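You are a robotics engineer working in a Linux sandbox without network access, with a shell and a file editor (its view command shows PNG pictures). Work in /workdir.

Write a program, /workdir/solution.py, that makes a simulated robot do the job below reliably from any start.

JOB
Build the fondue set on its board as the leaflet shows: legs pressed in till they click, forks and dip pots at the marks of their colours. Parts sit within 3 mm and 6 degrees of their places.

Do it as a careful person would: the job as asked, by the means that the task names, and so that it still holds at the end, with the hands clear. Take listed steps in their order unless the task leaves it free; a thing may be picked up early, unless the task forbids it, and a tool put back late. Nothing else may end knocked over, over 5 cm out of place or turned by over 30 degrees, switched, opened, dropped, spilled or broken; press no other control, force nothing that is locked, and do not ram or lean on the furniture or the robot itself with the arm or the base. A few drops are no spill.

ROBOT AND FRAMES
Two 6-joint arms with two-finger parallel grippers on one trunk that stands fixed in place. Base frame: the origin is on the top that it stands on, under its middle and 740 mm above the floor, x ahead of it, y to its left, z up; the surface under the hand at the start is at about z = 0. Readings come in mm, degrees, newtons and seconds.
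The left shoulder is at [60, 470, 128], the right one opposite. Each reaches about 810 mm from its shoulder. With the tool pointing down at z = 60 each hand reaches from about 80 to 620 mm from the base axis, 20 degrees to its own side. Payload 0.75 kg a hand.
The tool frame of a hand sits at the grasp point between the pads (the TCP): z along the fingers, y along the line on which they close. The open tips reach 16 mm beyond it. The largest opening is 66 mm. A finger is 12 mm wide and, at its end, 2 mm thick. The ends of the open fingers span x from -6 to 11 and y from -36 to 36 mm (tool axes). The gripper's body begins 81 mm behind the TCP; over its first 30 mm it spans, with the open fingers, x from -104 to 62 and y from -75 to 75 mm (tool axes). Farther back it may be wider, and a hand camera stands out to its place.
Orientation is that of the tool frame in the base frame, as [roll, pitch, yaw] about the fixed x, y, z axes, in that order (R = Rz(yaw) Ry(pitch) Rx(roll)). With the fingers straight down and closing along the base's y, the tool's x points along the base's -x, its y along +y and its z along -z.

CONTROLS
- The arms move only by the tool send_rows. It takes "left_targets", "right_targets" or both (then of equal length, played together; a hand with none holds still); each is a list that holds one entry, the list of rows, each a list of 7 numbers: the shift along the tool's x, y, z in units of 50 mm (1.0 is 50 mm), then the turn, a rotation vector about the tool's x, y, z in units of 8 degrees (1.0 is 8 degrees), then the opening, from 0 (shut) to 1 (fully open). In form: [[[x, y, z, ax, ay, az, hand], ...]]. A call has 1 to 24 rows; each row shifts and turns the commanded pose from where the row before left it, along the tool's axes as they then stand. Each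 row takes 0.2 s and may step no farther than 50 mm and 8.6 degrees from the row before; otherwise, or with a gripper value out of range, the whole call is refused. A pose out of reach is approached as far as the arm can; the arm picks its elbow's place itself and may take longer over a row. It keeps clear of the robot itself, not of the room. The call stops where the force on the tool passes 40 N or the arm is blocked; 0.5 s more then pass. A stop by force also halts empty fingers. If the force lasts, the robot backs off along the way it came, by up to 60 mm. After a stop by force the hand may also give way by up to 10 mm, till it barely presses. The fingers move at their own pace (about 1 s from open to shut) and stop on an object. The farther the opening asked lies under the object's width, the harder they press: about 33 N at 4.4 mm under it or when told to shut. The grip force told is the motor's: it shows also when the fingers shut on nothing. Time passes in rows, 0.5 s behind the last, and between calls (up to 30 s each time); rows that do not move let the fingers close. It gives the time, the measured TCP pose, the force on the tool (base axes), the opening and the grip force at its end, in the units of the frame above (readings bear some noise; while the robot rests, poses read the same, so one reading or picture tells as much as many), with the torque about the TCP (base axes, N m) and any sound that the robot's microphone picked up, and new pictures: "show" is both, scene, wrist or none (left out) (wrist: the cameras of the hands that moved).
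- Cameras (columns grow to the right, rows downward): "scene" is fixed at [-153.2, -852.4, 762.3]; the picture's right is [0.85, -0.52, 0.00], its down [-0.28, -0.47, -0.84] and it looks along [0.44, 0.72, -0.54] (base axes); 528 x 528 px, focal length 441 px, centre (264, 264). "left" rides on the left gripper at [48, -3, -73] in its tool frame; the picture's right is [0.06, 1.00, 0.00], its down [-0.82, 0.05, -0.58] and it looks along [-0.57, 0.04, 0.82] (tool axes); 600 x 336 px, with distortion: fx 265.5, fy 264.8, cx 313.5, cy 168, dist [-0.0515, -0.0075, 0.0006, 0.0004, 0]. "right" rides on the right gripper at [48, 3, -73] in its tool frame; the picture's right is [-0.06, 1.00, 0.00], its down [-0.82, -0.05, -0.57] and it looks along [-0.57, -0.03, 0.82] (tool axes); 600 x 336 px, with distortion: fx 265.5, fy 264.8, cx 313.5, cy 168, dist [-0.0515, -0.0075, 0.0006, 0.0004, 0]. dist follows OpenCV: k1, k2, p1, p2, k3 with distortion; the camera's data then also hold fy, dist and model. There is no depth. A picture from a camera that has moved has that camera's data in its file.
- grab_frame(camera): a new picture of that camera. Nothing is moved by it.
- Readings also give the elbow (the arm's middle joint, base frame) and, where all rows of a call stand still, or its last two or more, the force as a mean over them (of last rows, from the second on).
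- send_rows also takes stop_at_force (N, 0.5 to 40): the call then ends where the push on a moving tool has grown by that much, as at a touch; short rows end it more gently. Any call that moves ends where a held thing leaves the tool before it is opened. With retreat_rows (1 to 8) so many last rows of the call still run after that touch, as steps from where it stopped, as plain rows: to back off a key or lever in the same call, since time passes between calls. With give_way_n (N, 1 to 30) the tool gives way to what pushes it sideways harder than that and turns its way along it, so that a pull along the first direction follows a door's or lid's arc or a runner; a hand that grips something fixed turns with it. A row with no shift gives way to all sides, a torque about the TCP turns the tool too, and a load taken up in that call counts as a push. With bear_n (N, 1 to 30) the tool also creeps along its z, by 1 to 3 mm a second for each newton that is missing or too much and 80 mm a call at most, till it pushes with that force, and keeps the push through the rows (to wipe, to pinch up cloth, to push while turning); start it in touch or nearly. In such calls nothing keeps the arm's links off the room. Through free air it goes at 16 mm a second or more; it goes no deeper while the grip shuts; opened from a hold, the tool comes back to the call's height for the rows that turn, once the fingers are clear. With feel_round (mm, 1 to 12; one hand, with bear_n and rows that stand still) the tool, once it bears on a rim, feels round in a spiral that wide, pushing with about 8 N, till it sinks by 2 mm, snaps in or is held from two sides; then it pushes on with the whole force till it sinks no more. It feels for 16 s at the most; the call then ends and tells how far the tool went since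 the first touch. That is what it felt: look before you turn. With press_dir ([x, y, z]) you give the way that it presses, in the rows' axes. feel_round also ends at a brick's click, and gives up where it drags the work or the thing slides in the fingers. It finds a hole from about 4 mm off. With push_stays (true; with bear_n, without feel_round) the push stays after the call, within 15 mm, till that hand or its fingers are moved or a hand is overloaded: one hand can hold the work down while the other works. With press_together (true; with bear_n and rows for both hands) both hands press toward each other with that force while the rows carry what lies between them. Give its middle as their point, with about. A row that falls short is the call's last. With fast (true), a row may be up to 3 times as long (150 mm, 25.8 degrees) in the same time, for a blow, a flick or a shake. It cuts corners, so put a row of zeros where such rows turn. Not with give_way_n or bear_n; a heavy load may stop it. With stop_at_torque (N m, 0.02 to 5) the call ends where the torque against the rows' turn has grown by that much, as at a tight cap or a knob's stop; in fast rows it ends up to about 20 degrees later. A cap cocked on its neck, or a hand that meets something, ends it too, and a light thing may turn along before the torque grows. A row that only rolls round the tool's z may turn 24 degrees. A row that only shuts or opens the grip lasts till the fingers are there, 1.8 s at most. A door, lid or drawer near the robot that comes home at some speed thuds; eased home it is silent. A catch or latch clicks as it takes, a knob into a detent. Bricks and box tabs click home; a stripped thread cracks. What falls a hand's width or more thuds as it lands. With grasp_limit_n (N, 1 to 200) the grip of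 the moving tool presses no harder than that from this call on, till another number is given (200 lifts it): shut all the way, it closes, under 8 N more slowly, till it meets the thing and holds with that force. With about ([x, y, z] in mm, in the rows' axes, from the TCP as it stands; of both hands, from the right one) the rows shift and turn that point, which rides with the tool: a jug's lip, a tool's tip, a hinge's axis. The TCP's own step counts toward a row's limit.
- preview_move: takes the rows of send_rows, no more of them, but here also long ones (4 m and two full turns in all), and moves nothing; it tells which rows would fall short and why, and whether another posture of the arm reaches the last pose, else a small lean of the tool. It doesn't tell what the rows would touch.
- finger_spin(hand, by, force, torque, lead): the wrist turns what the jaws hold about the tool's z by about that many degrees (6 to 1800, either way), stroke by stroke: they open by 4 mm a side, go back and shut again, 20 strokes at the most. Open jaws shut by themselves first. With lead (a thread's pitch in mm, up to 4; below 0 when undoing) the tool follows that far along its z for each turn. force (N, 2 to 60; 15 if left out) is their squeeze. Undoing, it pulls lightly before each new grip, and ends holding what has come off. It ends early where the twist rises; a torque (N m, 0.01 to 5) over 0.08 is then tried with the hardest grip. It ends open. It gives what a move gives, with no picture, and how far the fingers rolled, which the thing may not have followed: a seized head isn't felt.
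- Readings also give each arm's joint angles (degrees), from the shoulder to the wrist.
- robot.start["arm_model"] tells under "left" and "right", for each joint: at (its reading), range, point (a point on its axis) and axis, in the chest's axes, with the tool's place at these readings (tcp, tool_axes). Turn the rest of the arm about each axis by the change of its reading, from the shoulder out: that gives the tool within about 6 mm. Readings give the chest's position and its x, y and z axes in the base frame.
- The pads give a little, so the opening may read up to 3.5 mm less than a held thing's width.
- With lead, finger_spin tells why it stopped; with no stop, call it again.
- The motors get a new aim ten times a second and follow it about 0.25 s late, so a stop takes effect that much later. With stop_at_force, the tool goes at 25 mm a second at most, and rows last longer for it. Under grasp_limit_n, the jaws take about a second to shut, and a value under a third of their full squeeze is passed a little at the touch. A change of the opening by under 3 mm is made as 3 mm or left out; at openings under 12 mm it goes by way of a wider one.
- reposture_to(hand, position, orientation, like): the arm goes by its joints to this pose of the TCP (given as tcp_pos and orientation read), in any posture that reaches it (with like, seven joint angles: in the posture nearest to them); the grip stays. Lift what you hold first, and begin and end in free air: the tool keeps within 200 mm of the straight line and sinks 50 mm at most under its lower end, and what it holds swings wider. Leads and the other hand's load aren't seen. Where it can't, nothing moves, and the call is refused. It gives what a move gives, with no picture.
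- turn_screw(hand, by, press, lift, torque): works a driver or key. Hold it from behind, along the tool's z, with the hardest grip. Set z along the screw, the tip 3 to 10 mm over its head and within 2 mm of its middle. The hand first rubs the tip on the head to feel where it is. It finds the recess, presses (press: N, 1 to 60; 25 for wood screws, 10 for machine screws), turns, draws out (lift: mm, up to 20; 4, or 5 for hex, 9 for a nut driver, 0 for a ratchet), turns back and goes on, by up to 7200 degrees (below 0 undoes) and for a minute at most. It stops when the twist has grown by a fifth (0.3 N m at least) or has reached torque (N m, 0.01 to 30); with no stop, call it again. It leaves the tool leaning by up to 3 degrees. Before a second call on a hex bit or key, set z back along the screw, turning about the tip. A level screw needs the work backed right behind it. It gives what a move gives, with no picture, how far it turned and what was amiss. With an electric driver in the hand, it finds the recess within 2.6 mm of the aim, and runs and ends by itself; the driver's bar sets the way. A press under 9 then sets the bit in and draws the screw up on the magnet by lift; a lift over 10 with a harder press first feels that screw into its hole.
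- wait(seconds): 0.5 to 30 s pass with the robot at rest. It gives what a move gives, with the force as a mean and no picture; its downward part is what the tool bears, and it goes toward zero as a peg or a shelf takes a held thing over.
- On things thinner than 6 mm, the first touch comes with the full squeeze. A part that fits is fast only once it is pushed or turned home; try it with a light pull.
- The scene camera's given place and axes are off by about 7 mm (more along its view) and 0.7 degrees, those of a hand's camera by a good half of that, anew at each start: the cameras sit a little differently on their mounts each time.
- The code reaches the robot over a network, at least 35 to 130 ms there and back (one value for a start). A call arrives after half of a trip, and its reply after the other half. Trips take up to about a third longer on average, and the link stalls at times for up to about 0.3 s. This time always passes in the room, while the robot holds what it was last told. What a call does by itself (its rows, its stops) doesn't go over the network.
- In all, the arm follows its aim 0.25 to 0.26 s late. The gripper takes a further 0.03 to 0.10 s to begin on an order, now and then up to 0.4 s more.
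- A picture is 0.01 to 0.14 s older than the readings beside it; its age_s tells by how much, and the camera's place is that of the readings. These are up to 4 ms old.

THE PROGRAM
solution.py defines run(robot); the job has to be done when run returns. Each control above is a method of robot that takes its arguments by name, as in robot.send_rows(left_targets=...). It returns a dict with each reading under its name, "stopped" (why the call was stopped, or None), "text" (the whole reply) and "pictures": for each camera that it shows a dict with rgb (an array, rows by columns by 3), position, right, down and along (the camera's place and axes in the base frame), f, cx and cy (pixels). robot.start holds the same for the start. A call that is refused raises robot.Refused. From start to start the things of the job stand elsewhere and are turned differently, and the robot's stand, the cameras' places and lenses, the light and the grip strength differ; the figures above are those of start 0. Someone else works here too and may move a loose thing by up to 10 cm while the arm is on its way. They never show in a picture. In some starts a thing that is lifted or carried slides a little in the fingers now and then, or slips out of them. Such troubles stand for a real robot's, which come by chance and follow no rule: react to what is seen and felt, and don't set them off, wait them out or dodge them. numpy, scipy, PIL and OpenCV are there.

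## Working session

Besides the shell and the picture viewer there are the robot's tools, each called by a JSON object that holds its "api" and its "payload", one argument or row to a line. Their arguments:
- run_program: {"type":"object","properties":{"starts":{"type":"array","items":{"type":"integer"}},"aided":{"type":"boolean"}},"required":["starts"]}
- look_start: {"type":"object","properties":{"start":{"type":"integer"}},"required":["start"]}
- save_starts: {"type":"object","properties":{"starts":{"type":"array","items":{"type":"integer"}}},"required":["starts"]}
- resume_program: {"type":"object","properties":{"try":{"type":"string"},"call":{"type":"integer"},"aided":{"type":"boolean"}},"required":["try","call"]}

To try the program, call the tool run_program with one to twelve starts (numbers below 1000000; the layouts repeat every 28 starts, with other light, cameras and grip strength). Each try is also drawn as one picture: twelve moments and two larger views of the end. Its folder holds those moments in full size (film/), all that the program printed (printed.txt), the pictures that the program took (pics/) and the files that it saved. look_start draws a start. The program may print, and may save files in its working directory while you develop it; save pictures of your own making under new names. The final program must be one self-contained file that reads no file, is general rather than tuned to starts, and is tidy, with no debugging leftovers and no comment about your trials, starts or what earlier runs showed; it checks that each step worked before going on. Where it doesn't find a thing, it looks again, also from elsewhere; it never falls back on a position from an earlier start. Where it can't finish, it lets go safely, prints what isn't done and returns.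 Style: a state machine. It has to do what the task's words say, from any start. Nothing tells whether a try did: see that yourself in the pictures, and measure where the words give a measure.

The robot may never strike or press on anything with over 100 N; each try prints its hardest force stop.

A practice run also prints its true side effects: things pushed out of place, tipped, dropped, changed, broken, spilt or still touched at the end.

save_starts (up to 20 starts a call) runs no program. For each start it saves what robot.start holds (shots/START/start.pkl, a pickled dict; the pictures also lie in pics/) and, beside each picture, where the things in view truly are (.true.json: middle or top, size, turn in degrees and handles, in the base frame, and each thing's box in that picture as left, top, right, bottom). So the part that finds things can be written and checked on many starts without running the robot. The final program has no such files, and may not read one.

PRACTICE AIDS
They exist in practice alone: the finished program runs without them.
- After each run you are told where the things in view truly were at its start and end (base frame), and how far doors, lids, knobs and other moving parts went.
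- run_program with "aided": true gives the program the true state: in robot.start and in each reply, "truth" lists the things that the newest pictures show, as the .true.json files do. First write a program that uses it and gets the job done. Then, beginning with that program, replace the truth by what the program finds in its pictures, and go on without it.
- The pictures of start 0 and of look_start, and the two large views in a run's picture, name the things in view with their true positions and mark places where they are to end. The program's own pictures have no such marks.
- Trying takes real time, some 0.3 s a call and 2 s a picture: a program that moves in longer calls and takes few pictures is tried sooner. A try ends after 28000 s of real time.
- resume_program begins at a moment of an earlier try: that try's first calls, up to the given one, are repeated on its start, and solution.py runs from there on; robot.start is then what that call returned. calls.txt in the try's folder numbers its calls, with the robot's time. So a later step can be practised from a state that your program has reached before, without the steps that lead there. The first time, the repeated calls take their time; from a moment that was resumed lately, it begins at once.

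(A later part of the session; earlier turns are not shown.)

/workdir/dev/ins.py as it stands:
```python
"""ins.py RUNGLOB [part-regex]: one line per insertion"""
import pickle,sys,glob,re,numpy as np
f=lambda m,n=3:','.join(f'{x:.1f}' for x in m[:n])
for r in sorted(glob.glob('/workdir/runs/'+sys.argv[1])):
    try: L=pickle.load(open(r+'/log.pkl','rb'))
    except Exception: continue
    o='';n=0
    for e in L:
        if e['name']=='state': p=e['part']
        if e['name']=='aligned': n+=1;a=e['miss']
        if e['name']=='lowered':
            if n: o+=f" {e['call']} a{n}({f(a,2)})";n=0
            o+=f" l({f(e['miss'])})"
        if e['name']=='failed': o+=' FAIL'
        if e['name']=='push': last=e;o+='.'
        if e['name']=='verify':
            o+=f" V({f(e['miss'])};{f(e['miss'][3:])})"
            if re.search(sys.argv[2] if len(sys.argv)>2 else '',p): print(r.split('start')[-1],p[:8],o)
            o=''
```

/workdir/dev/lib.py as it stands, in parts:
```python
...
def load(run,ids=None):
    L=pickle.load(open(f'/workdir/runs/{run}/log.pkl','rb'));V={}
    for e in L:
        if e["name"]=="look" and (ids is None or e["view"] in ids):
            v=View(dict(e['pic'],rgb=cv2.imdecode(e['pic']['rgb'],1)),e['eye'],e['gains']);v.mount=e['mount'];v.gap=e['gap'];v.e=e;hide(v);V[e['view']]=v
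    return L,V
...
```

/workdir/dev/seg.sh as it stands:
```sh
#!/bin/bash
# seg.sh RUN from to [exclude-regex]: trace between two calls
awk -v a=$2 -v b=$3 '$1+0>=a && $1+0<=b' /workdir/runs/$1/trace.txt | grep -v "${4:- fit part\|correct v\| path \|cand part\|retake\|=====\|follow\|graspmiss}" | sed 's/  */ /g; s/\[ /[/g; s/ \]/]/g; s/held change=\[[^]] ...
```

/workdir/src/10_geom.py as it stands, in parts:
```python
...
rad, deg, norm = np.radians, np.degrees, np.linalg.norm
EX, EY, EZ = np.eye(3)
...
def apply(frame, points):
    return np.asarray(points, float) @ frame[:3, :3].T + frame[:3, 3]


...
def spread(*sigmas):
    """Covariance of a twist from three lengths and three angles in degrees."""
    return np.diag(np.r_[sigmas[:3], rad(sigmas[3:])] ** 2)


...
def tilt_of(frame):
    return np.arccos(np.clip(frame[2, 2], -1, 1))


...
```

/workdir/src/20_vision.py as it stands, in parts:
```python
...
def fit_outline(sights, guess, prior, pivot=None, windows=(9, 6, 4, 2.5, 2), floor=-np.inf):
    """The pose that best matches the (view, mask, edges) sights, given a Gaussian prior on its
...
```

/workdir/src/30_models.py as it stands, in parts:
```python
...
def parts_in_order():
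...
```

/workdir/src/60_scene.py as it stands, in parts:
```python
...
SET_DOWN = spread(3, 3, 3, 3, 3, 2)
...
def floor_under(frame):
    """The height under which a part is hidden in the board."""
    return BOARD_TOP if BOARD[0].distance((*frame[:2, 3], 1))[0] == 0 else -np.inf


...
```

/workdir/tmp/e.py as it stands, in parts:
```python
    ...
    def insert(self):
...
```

```bash
cd /workdir && export OMP_NUM_THREADS=1 OPENBLAS_NUM_THREADS=1; for r in runs/021_*; do awk -v r=${r#*start} '/=====/{st=$4;p=$5" "$6} /took=True/{s=$0; sub(/.*slid=/,"",s); sub(/ took.*/,"",s); gsub(/  */," ",s); print r,$1,st,p,s}' $r/trace.txt; done | awk '!($1==62 && $2>790)' | cut -c1-140
cat > /tmp/r.py <<'E'
import sys;sys.path.insert(0,'/workdir/dev')
from lib import *
K={p.name:p.kind for p in parts_in_order()}
for r in sorted(glob.glob('runs/018*/log.pkl')+glob.glob('runs/021*/log.pkl')):
    L=pickle.load(open(r,'rb'));F=[];first=False
    for e in L:
        if e['name']=='state': first=e['state']=='VERIFY'
        if e['name']=='fit' and first: F.append(e);first=False
    _,V=load(r.split('/')[1],[e['views'][0] for e in F]);ok=[]
    for e in F:
        v=V[e['views'][0]];v.eye=e['eyes'][0];m=np.unpackbits(e['masks'][0]).reshape(v.hidden.shape);k=K[e['part']];g=e['guess'].copy()
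        if '018' in r and e['part'] in('pot','lid') and g[2,3]>80: g[2,3]={'pot':92.3,'lid':148.3}[e['part']]
        W=(12,9,6,4,2.5,2);a=fit_outline([(v,m,k.edges)],g,SET_DOWN,None,W,floor_under(g));b=fit_outline([(v,m,k.edges)],g,spread(3,3,.3,.2,.2,2),None,W,floor_under(g))
        ms=apply(b.frame-g,k.pinch[1]*EZ);ma=apply(a.frame-g,k.pinch[1]*EZ)
        if b.score<.92*a.score or norm(ms[:2])>1.7 or b.share<.7: print(r[14:16],e['views'][0],e['part'],f'ratio {b.score/a.score:.2f} share {b.share:.2f}',ms.round(1),'loose',ma.round(1),round(deg(tilt_of(a.frame)),1))
        else: ok.append(1)
    print(r[14:16],'plain',len(ok))
E
python3 /tmp/r.py
```

```text
56 140 CARRY leg 1 [ 0.21 -0.26 -1.13 0.21 0.57 -0.5 ] scores=[31.21 42.16 0.65 0.84]
56 300 LIFT pot cpu [-2.87 2.73 4.62 -3.04 -0.36 -2.42] scores=[ 7.76 46.75 0.11 0.7 ]
56 509 LOWER blue fork [-0.42 1.96 -0.03 -0.86 -0.19 0.06] scores=[12.52 17.34 0.59 0.72]
56 576 LOWER yellow fork [ 3.28 0.92 -0.36 -0.35 1.5 0.02] scores=[10.59 21.43 0.52 0.92]
56 619 LOWER red fork [ 4.26 0.13 -0.5 -0.01 1.93 0.05] scores=[ 9.03 20.53 0.46 0.88]
57 131 CARRY snuffer cpu [ 0.84 -0.04 1.55 0.43 0.91 -0.19] scores=[ 8.23 34.87 0.2 0.9 ]
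57 156 CARRY leg 1 [ 0.43 0.16 0.29 -0.15 0.12 0.06] scores=[33.74 41.04 0.71 0.82]
57 294 LIFT trivet ring [ 1.29 0.11 0.67 0.92 0.75 -0.94] scores=[57.19 83.38 0.59 0.85]
57 319 LIFT pot cpu [ 2.04 2.37 7.51 -2.81 -0.12 2.08] scores=[ 7.5 35.95 0.11 0.6 ]
59 136 CARRY leg 1 [ 0.43 -0.27 0.14 0.22 0.12 -0.21] scores=[37.04 45.33 0.81 0.9 ]
59 313 LIFT pot cpu [ 1.62 -1.97 1.57 2.69 0.15 -1.4 ] scores=[ 5.73 44.91 0.1 0.77]
59 460 LIFT purple fork [ 2.55 1.02 0.02 -0.37 1.18 0.18] scores=[16.96 22.73 0.77 0.89]
59 531 LIFT white fork [-0.05 0.14 1.02 -0.05 0.01 -0.02] scores=[11.57 21.77 0.61 1. ]
59 603 LIFT green fork [ 1.69 -1.56 -0.9 0.74 0.81 -0.47] scores=[14.42 21.09 0.67 0.88]
59 683 ALIGN red fork [ 3.25 -0.64 -1.25 0.32 1.55 -0. ] scores=[ 9.75 14.42 0.44 0.6 ]
59 687 ALIGN red fork [-2.53 0.62 0.8 -0.27 -1.23 -0.07] scores=[11.82 16.92 0.48 0.72]
59 699 LOWER red fork [ 2.11 0.6 -0.18 -0.33 0.98 0.08] scores=[10.4 15.35 0.48 0.68]
61 76 LIFT burner cpu [-0.22 0.39 -0.82 -0.59 -0.58 -0.13] scores=[49.46 75.86 0.51 0.79]
61 129 CARRY leg 1 [ 0.23 -0.07 -0.7 0.03 0.43 -0.07] scores=[35.44 43.49 0.67 0.85]
61 133 LOWER leg 1 [ 0.99 -0.08 -0.64 -0.01 1.04 -0.08] scores=[34.37 41.98 0.67 0.83]
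62 218 ALIGN leg 1 [ 1.11 -0.03 1.17 -0.04 0.15 -0.32] scores=[26.82 46.06 0.52 0.87]
62 240 LOWER leg 1 [ 0.9 -0.57 -0.81 0.36 1.08 -0.43] scores=[38.9 49.76 0.79 0.94]
62 346 LIFT leg 3 [ 2.11 -0.07 1.15 0.1 0.89 -0.09] scores=[24.33 40.01 0.52 0.82]
62 349 CARRY leg 3 [ 0.25 -0.17 2.66 0.2 -1.63 -0.1 ] scores=[32.36 43.12 0.64 0.83]
62 416 LIFT trivet ring [ 0.54 0.7 0.44 0.01 -0.76 0.63] scores=[37.92 69.42 0.32 0.63]
62 425 LOWER trivet ring [-0.41 -0.04 -0.23 0.47 0.83 -0.55] scores=[46.1 66.78 0.47 0.64]
62 431 LOWER trivet ring [-0.34 -0.03 -0.21 0.41 0.93 -0.52] scores=[39.87 66.09 0.37 0.64]
62 437 LOWER trivet ring [ 0.33 -0.03 -0.21 0.02 2.85 0.15] scores=[25.43 69.29 0.23 0.63]
62 443 LOWER trivet ring [-0.17 0.02 -0.46 0.63 2.25 -0.59] scores=[23.8 70.05 0.19 0.61]
62 486 LOWER trivet ring [-0.33 -0.04 -0.66 0.59 2.67 -0.63] scores=[19.88 67.53 0.18 0.65]
62 500 LOWER trivet ring [-0.46 -0.05 -0.7 0.58 1.78 -1. ] scores=[24.08 78. 0.2 0.71]
62 520 LIFT pot cpu [-4.87 2.68 3.38 -2.94 -0.82 -3.94] scores=[ 8.31 33.35 0.15 0.61]
62 523 CARRY pot cpu [ 0.59 -0.22 0.39 0.27 1.21 -0.45] scores=[32.51 42.26 0.56 0.73]
62 551 LIFT lid cpu [-0.63 0.2 -2.58 -0.03 -0.13 0.2 ] scores=[ 3.89 68.76 0.04 0.99]
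62 583 ALIGN blue dip [-1.91 0.41 -2. -0.68 -3.94 -0.09] scores=[19.39 39.75 0.22 0.51]
62 585 ALIGN blue dip [ 0.76 -0.45 -0.93 0.84 2.02 0.05] scores=[38.85 46.99 0.49 0.59]
62 664 LOWER green dip [-3.69 -0.43 -0.03 0.78 -8.41 -0.27] scores=[17.33 61.44 0.21 0.95]
62 741 LIFT white fork [ 7.83 0.6 3.16 -0.25 2.62 0.12] scores=[ 1.55 23.24 0.03 0.76]
62 785 LIFT white fork [-0.26 -0.7 -0.43 0.3 -0. -0.21] scores=[18.59 25.69 0.66 0.9 ]
63 98 LIFT burner cpu [ 0. 0.02 -0.29 0.05 0.94 3.37] scores=[70.87 85.89 0.74 0.89]
63 210 LIFT leg 1 [-2.22 0.08 0.08 -0.05 -2.03 -0. ] scores=[20.03 29.21 0.43 0.68]
64 222 LIFT leg 3 [ 1.66 -0.21 -0.52 0.17 1.45 -0.12] scores=[31.59 39.15 0.67 0.75]
64 290 LIFT pot cpu [-2.49 -1.73 0.98 1.24 -0.08 2.33] scores=[ 9.73 37.43 0.24 0.98]
64 324 LIFT pot cpu [ 1.96 -0.8 1.12 1.49 1.01 -1.04] scores=[ 6.13 29.29 0.09 0.71]
64 327 CARRY pot cpu [-0.83 -0.56 1.4 0.63 -0.36 0.51] scores=[26.35 37.82 0.71 0.95]
64 335 LOWER pot cpu [ 0.35 0.17 -0.66 -0.3 0.1 -0.27] scores=[31.44 39.29 0.76 0.98]
64 354 LIFT lid cpu [-1.04 0.12 -3.26 -0.28 -0.46 0.04] scores=[ 0.84 65.67 0. 0.99]
65 100 CARRY burner cpu [-0.31 0.12 3.16 -0.08 -1.6 0.08] scores=[22.23 86.33 0.23 0.91]
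65 171 LOWER leg 1 [ 0.69 0. -0.81 0.02 0.78 0.1 ] scores=[39.46 47.89 0.79 0.96]
65 223 LOWER leg 2 [ 0.82 0.27 -0.49 -0.25 0.87 0.17] scores=[37.71 44.75 0.82 0.88]
65 301 LIFT trivet ring [ 0.67 0.07 0.64 0.23 -0.31 -0.75] scores=[42.49 53.28 0.51 0.63]
65 312 LOWER trivet ring [ 0.59 0.07 -0.58 -0.28 -0.73 -0.73] scores=[43.04 65.98 0.57 0.9 ]
65 333 LIFT pot cpu [ 1.69 1.27 1.19 -1.43 0.25 1.4 ] scores=[ 6.99 54.22 0.09 0.88]
65 354 LIFT pot cpu [-2.94 -2.9 4.22 2.96 -0.22 2.53] scores=[ 5.9 40.79 0.13 0.75]
65 358 ALIGN pot cpu [ 0.65 0.43 -1.94 -1.07 0.63 0.06] scores=[40.92 51.17 0.75 0.95]
67 84 LIFT burner cpu [-0.11 -0.08 0.03 0.05 1.03 -0.06] scores=[73.62 84.59 0.8 0.82]
67 87 CARRY burner cpu [ 0.17 -0.06 0.53 0.45 0.03 -0.11] scores=[70.11 88.79 0.75 0.89]
67 113 LIFT snuffer cpu [-0.99 0.34 -1.87 -0.2 -0.41 -0.03] scores=[ 6.59 34.81 0.15 1. ]
67 143 LOWER leg 1 [ 1.21 0.29 -0.66 -0.28 1.21 0.29] scores=[32.96 43.6 0.69 0.86]
67 183 CARRY leg 2 [-0.33 -0.11 -1.31 0.18 0.32 -0.18] scores=[27.79 42.06 0.61 0.9 ]
67 199 LOWER leg 2 [ 1.46 -0.03 -1. -0.03 1.65 0.01] scores=[31.85 44.2 0.65 0.9 ]
68 96 LOWER burner cpu [-2.06 0.14 0.7 -0.26 -3.61 0.19] scores=[39.1 76.26 0.48 0.95]
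68 114 CARRY snuffer cpu [ 0.18 -0.1 0.22 0.32 -0.76 -0.19] scores=[29.25 35.28 0.71 0.9 ]
68 183 LIFT leg 2 [ 0.26 -0.28 -0.93 0.23 0.56 -0.24] scores=[32.66 39.3 0.65 0.79]
68 186 CARRY leg 2 [ 1.03 0.27 3.92 -0.23 -1.15 0.15] scores=[26.59 43.45 0.53 0.83]
68 279 CARRY trivet ring [ 1.33 -0.13 2.91 1.81 -0.46 -1.14] scores=[12.81 65.19 0.12 0.8 ]
68 311 LIFT pot cpu [ 2.36 1.64 0.55 -1.75 -0.08 2.27] scores=[ 3.83 44.56 0.05 0.87]
68 409 LIFT green dip [-2.45 0.07 -1.19 -0.35 -4. -0.01] scores=[26.29 64.26 0.28 0.77]
68 411 CARRY green dip [ 2.19 0. -1.11 0.25 4.08 -0.22] scores=[56.43 81.21 0.7 0.97]
68 463 LIFT white fork [ 1.56 -0.66 -0.71 0.3 0.74 -0.12] scores=[12.73 21.9 0.54 1. ]
68 466 CARRY white fork [-0.05 -0.09 1.1 0.04 -0. 0.15] scores=[13.07 20.73 0.57 0.96]
68 564 LIFT yellow fork [ 0.97 -0.69 -0.53 0.31 0.5 -0. ] scores=[16.76 24.76 0.62 1. ]
68 600 ALIGN red fork [ 1.76 -0.47 -0.35 0.21 0.83 0.01] scores=[13.35 18.09 0.52 0.83]
68 604 LOWER red fork [ 2.24 0.02 -0.35 0. 1.02 -0.03] scores=[13.45 18.38 0.61 0.84]
69 84 ALIGN burner cpu [ 0.07 -0.02 -0.05 -0.89 0.84 -0.18] scores=[75.11 87.78 0.75 0.93]
69 146 LIFT leg 1 [ 1.91 -0.17 2.9 0.3 0.39 0.02] scores=[23.13 34.27 0.47 0.66]
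69 149 CARRY leg 1 [ 3.74 0.01 11.03 0.03 -2.81 0.23] scores=[27.73 45.67 0.51 0.89]
69 220 LOWER leg 2 [ 1.02 0.12 -0.58 -0.13 1.12 0.03] scores=[34.73 41.59 0.71 0.85]
69 255 CARRY leg 3 [ 1.48 -0.17 0.83 0.19 0.7 -0.08] scores=[25.71 43.05 0.48 0.83]
69 332 LIFT pot cpu [-3.06 2.65 3.22 -2.51 -0.19 -2.77] scores=[11.32 30.92 0.27 0.69]
70 135 ALIGN leg 1 [ 0.24 -0.04 -0.98 0.12 0.59 -0.03] scores=[35.37 42.19 0.67 0.84]
70 196 LOWER leg 2 [ 1.29 -0.04 -0.82 0.02 1.45 -0. ] scores=[35.94 46.94 0.67 0.92]
30 106 leg 3 ratio 0.95 share 0.75 [-1.5 -1.1  0. ] loose [-0.4 -0.5  0.6] 2.0
30 245 white fork ratio 0.88 share 0.83 [-0.9 -0.1  0.1] loose [-2.7  0.7  4.2] 1.2
30 255 white fork ratio 0.87 share 0.83 [-0.4 -0.4  0.1] loose [-2.1  0.5  3.7] 1.0
30 plain 22
32 70 snuffer ratio 0.97 share 1.00 [-2.4  1.  -0.1] loose [-2.5  1.2 -0.4] 1.2
32 108 leg 2 ratio 0.90 share 0.68 [ 0.1 -0.1  0. ] loose [ 0.2 -0.1 -0.5] 1.4
32 242 white fork ratio 0.72 share 0.33 [ 3.6 -3.1  0. ] loose [ 4.4 -3.5  0.4] 2.2
32 plain 21
38 210 purple fork ratio 0.70 share 0.10 [-0.6 -0.3 -0. ] loose [-2.   1.  -0.2] 0.8
38 plain 14
49 40 burner ratio 1.00 share 0.94 [-4.  -1.2 -0.2] loose [-4.  -1.2 -0.3] 0.3
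49 63 snuffer ratio 1.00 share 0.93 [-2.9 -0.  -0.2] loose [-3.  -0.1 -0.5] 0.5
49 124 leg 2 ratio 1.00 share 0.69 [ 0.3  0.1 -0. ] loose [ 1.6  1.1 -2.2] 1.1
49 188 pot ratio 1.00 share 0.92 [-2.5  0.5  0.2] loose [-2.5  0.5  0.3] 0.2
49 310 purple fork ratio nan share 0.00 [0. 0. 0.] loose [0. 0. 0.] 0.0
49 plain 13
54 95 leg 3 ratio 0.87 share 0.68 [-1.3 -0.7 -0. ] loose [0.1 0.2 0.1] 2.2
54 126 pot ratio 1.00 share 0.87 [-0.4 -1.8  0.6] loose [-0.5 -1.8  0.8] 0.1
54 234 purple fork ratio 0.98 share 0.21 [1.4 0.1 0. ] loose [ 1.7 -0.2 -0.1] 0.6
54 plain 14
56 199 blue fork ratio 0.90 share 0.86 [-0.   0.9  0.1] loose [-1.1  2.1  3.7] 1.0
56 plain 19
59 203 white fork ratio 0.88 share 0.72 [-0. -0.  0.] loose [-2.5  0.8  5.2] 1.7
59 218 white fork ratio 0.90 share 0.81 [0. 0. 0.] loose [-1.5  0.7  3.3] 1.3
59 plain 19
62 122 leg 2 ratio 0.90 share 0.70 [0.3 0.6 0.1] loose [0.  0.2 0.4] 1.1
62 226 blue dip pot ratio 0.62 share 0.58 [0.3 2.2 0.1] loose [-0.2  1.4  3.1] 8.3
62 239 blue dip pot ratio 0.80 share 0.89 [ 0.5 -0.1  0.2] loose [ 0.3 -0.1  0.6] 0.5
62 285 white fork ratio 0.85 share 0.81 [-0.2  0.1 -0. ] loose [-1.9  3.3  3.8] 2.7
62 437 white fork ratio 0.65 share 0.29 [-2.4  0.9  0. ] loose [-2.9  1.4 -0.4] 4.6
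62 plain 18
68 48 snuffer ratio 0.97 share 0.97 [-1.7 -1.5 -0.1] loose [-1.8 -1.5  0.4] 1.0
68 187 white fork ratio 0.89 share 0.86 [0.  0.2 0.1] loose [-0.6  1.1  2.2] 1.0
68 217 green fork ratio 0.91 share 0.74 [-0.   0.8  0.1] loose [0.  1.6 1.8] 1.2
68 plain 17/tmp/r.py:15: RuntimeWarning: invalid value encountered in scalar divide
  if b.score<.92*a.score or norm(ms[:2])>1.7 or b.share<.7: print(r[14:16],e['views'][0],e['part'],f'ratio {b.score/a.score:.2f} share {b.share:.2f}',ms.round(1),'loose',ma.round(1),round(deg(tilt_of(a.frame)),1))
```

```bash
cd /workdir && export OMP_NUM_THREADS=1 OPENBLAS_NUM_THREADS=1; python3 dev/ins.py '021*' 'burner|snuffer|^pot|lid|dip' | sed 's/ [0-9]* a/ a/g' | cut -c1-130; W=150 dev/seg.sh 021_start68 90 123 ' fit part\|correct v\| path \|cand part\|retake\|=====\|graspmiss\|held' | tail -14
```

```text
56 burner  a5(0.0,-0.7) l(-0.3,-0.2,-0.5) V(-0.3,0.0,-1.3;-0.4,0.1,-0.0)
56 snuffer  a4(0.1,0.2) l(-0.4,-1.1,0.6) V(-0.5,-1.2,-0.0;1.4,-0.1,0.0)
56 pot  a2(-0.3,-0.5) l(-0.6,0.4,-1.7) V(0.1,-0.1,-0.5;0.3,0.0,-0.1)
56 lid  FAIL a4(0.7,-0.3) l(-0.5,0.6,1.4) V(-0.5,0.1,-0.1;0.0,-0.1,-0.0)
56 blue dip  a1(-0.3,-0.3) l(-0.1,-0.3,0.1) V(-0.4,-0.5,0.4;-0.1,1.4,-0.0)
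56 yellow d  a4(-0.5,0.1) l(-0.6,0.1,0.1) V(-0.6,-0.1,0.2;-0.9,-0.1,0.0)
56 green di  a2(-0.4,0.0) l(-0.0,0.1,0.5) V(-0.2,-0.1,1.1;-0.8,0.7,0.0)
59 burner  a1(-0.2,-0.4) l(0.8,0.1,-0.4) V(0.7,-0.4,-0.8;-0.5,-0.5,-0.0)
59 snuffer  a5(0.6,0.1) l(0.5,-1.4,0.0) V(0.5,-1.3,-0.1;0.9,0.3,0.0)
59 pot  a4(0.4,0.0) l(-0.0,-0.4,0.9) V(0.6,-0.9,0.1;0.3,0.1,-0.1)
59 lid  a3(-0.2,0.2) l(-0.0,-0.4,-0.6) V(-0.3,-1.5,-0.2;0.5,-0.2,-0.0)
59 blue dip  a4(0.6,-0.1) l(1.1,0.7,1.0) V(1.0,0.7,0.1;0.1,0.2,0.0)
59 yellow d  a5(-0.1,-0.2) l(0.5,0.6,1.2) V(0.3,0.5,0.2;-0.6,-0.2,0.0)
59 green di  a5(-0.5,0.0) l(-0.2,0.2,0.5) V(0.1,0.1,0.5;-0.3,-0.5,0.0)
62 burner  FAIL a5(0.4,-0.2) l(-0.0,0.6,-0.1) V(0.0,0.9,-0.7;-0.3,-0.1,0.0)
62 burner  a3(0.1,-0.5) l(0.1,-0.5,-0.4) V(0.3,-0.3,-0.7;0.4,-1.0,-0.0)
62 snuffer  a3(0.1,0.6) l(0.4,0.3,1.2) V(0.3,0.2,-1.0;0.6,0.1,0.0)
62 snuffer  a1(0.4,0.1) l(0.3,-0.3,0.5) V(0.1,-0.3,-0.1;-0.8,-0.1,0.0)
62 pot  a3(-0.1,-0.5) l(0.6,-0.3,0.1) V(-0.1,-1.0,1.4;-0.4,0.3,-1.0)
62 lid  a1(-0.5,0.1) l(-0.2,0.0,0.4) V(-0.4,0.2,0.5;0.1,-0.3,0.0)
62 blue dip  a6(-0.5,0.5) l(0.5,-0.9,3.0) V(-0.2,1.4,3.1;-8.3,-0.7,-0.0)
62 blue dip  FAIL a5(0.3,0.5) l(0.2,0.1,0.3) V(0.3,-0.1,0.6;0.3,0.3,-0.0)
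62 yellow d  a3(-0.3,-0.3) l(0.8,0.4,0.3) V(0.7,0.4,0.2;-0.3,0.1,0.0)
62 green di  a1(-0.2,-0.3) l(1.7,0.8,3.6) a1(-0.2,0.2) l(0.6,-0.0,1.6) V(0.4,-0.1,0.9;0.4,0.4,-0.0)
68 burner  a5(-0.8,-0.1) l(1.6,-1.8,1.6) V(0.7,-0.3,-0.8;-0.5,-0.1,0.0)
68 snuffer  a2(-0.4,-0.3) l(-0.6,-0.4,0.7) V(-1.8,-1.5,0.4;1.0,0.2,-0.0)
68 pot  a3(-0.4,0.4) l(-0.6,0.0,0.3) V(-0.4,-0.3,0.8;-0.2,0.4,-0.3)
68 lid  a3(-0.4,-0.1) l(-0.2,0.4,-0.2) V(-0.4,0.2,0.3;0.1,-0.2,-0.0)
68 blue dip  a2(0.4,0.2) l(-0.6,1.0,0.0) V(-0.7,0.7,0.5;-0.4,0.7,-0.0)
68 yellow d  a2(-0.0,0.5) l(0.0,0.1,0.4) V(-0.0,0.1,0.3;-0.9,0.1,0.0)
68 green di  a2(-0.3,-0.1) l(0.6,0.3,0.6) V(0.6,0.3,0.6;-0.4,0.0,0.0)
106 l follow [100.28 268.43 28.37] dq [-0.01 0.06 0.01 -0.41 0.11 0.35] way -++--+ F [2.3 0.2 4.2]
107 l follow [99.27 268.54 26.99] dq [-0.02 -0.08 -0.05 -0.21 0.02 0.55] way -+.--+ F [-0.7 0.9 4.6]
108 l gripping miss=[1.01 0.32 0.91] close=[0.06 -0.07 0.02] good=True
111 l follow [99.18 269.26 56.18] dq [-0.17 0.01 -0.12 -0.32 0.02 -0.11] way ---++- F [-0.5 0.8 -7.5]
113 l follow [1.26 1.71 91.88] dq [-0.19 -0.51 0.15 -0.06 -0.06 -0.04] way -+++-- F [3.7 -4.9 3.6]
115 l follow [0.56 1.16 77.91] dq [-0.07 -0.32 -0.26 -0.19 0.35 0.08] way -+++-- F [-1.8 7.1 0.7]
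116 l aligned miss=[1.39 0.67 11.55]
117 l follow [-0.93 0.01 82.78] dq [-0. -0.14 0.34 0.19 -0.34 -0.04] way .++--. F [2.6 -3.4 5.]
118 l aligned miss=[-0.39 -0.29 16.38]
119 l follow [-0.95 0.07 67.23] dq [0.01 -0.02 0.21 0.16 -0.24 -0.13] way .+++-- F [1.1 -2.4 5.4]
120 l lowered miss=[-0.58 -0.45 0.68]
122 l follow [-4.69 13.53 122.59] dq [0.06 0.42 -0.23 -0.23 -0.1 0.13] way ---.+. F [1.2 1.1 -6.]
123 verify part=snuffer miss=[-1.76 -1.48 0.36 1.01 0.17 -0.] heard=[]
123 l plan part=leg 1 cost=2.81 style=(1, 30) angle=0 steps=17 goal=[66. 0. 12.5] final=True
```

```bash
cd /workdir && cat > /tmp/r.py <<'E'
import pickle
for r,n in (('021_start56','fondue pot lid'),('018_start30','fondue pot'),('018_start38','spirit burner')):
    L=pickle.load(open(f'runs/{r}/log.pkl','rb'));last=None;lc=0;k=0
    for e in L:
        if e['name']=='state': st=(e['state'],e['part'])
        if e['name']=='look' and e['truth']:
            T=e['truth'];T=T['things'] if isinstance(T,dict) else T
            for t in T:
                if t['name']==n:
                    v=(t['centre'],t['yaw'])
                    if v!=last and k<3: print(r,'last seen',lc,'now',e['call'],st,v);k+=1
                    last=v;lc=(e['call'],st)
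E
python3 /tmp/r.py
```

```text
021_start56 last seen 0 now 6 ('CALIBRATE', '') ([588.0, -366.0, 20.0], 120.0)
021_start56 last seen (316, ('VERIFY', 'pot')) now 320 ('GRASP', 'lid') ([519.0, -389.0, 20.0], 120.0)
021_start56 last seen (334, ('GRASP', 'lid')) now 336 ('GRASP', 'lid') ([519.0, -390.0, 20.0], 120.0)
018_start30 last seen 0 now 6 ('CALIBRATE', '') ([223.0, -339.0, 32.0], 6.0)
018_start30 last seen (349, ('GRASP', 'pot')) now 351 ('GRASP', 'pot') ([221.0, -339.0, 32.0], 8.0)
018_start30 last seen (351, ('GRASP', 'pot')) now 353 ('LIFT', 'pot') ([216.0, -341.0, 56.0], 8.0)
018_start38 last seen 0 now 6 ('CALIBRATE', '') ([284.0, 593.0, 18.0], -76.0)
018_start38 last seen (68, ('SURVEY', '')) now 71 ('GRASP', 'burner') ([202.0, 558.0, 18.0], -77.0)
018_start38 last seen (81, ('GRASP', 'burner')) now 83 ('GRASP', 'burner') ([203.0, 558.0, 18.0], -77.0)
```

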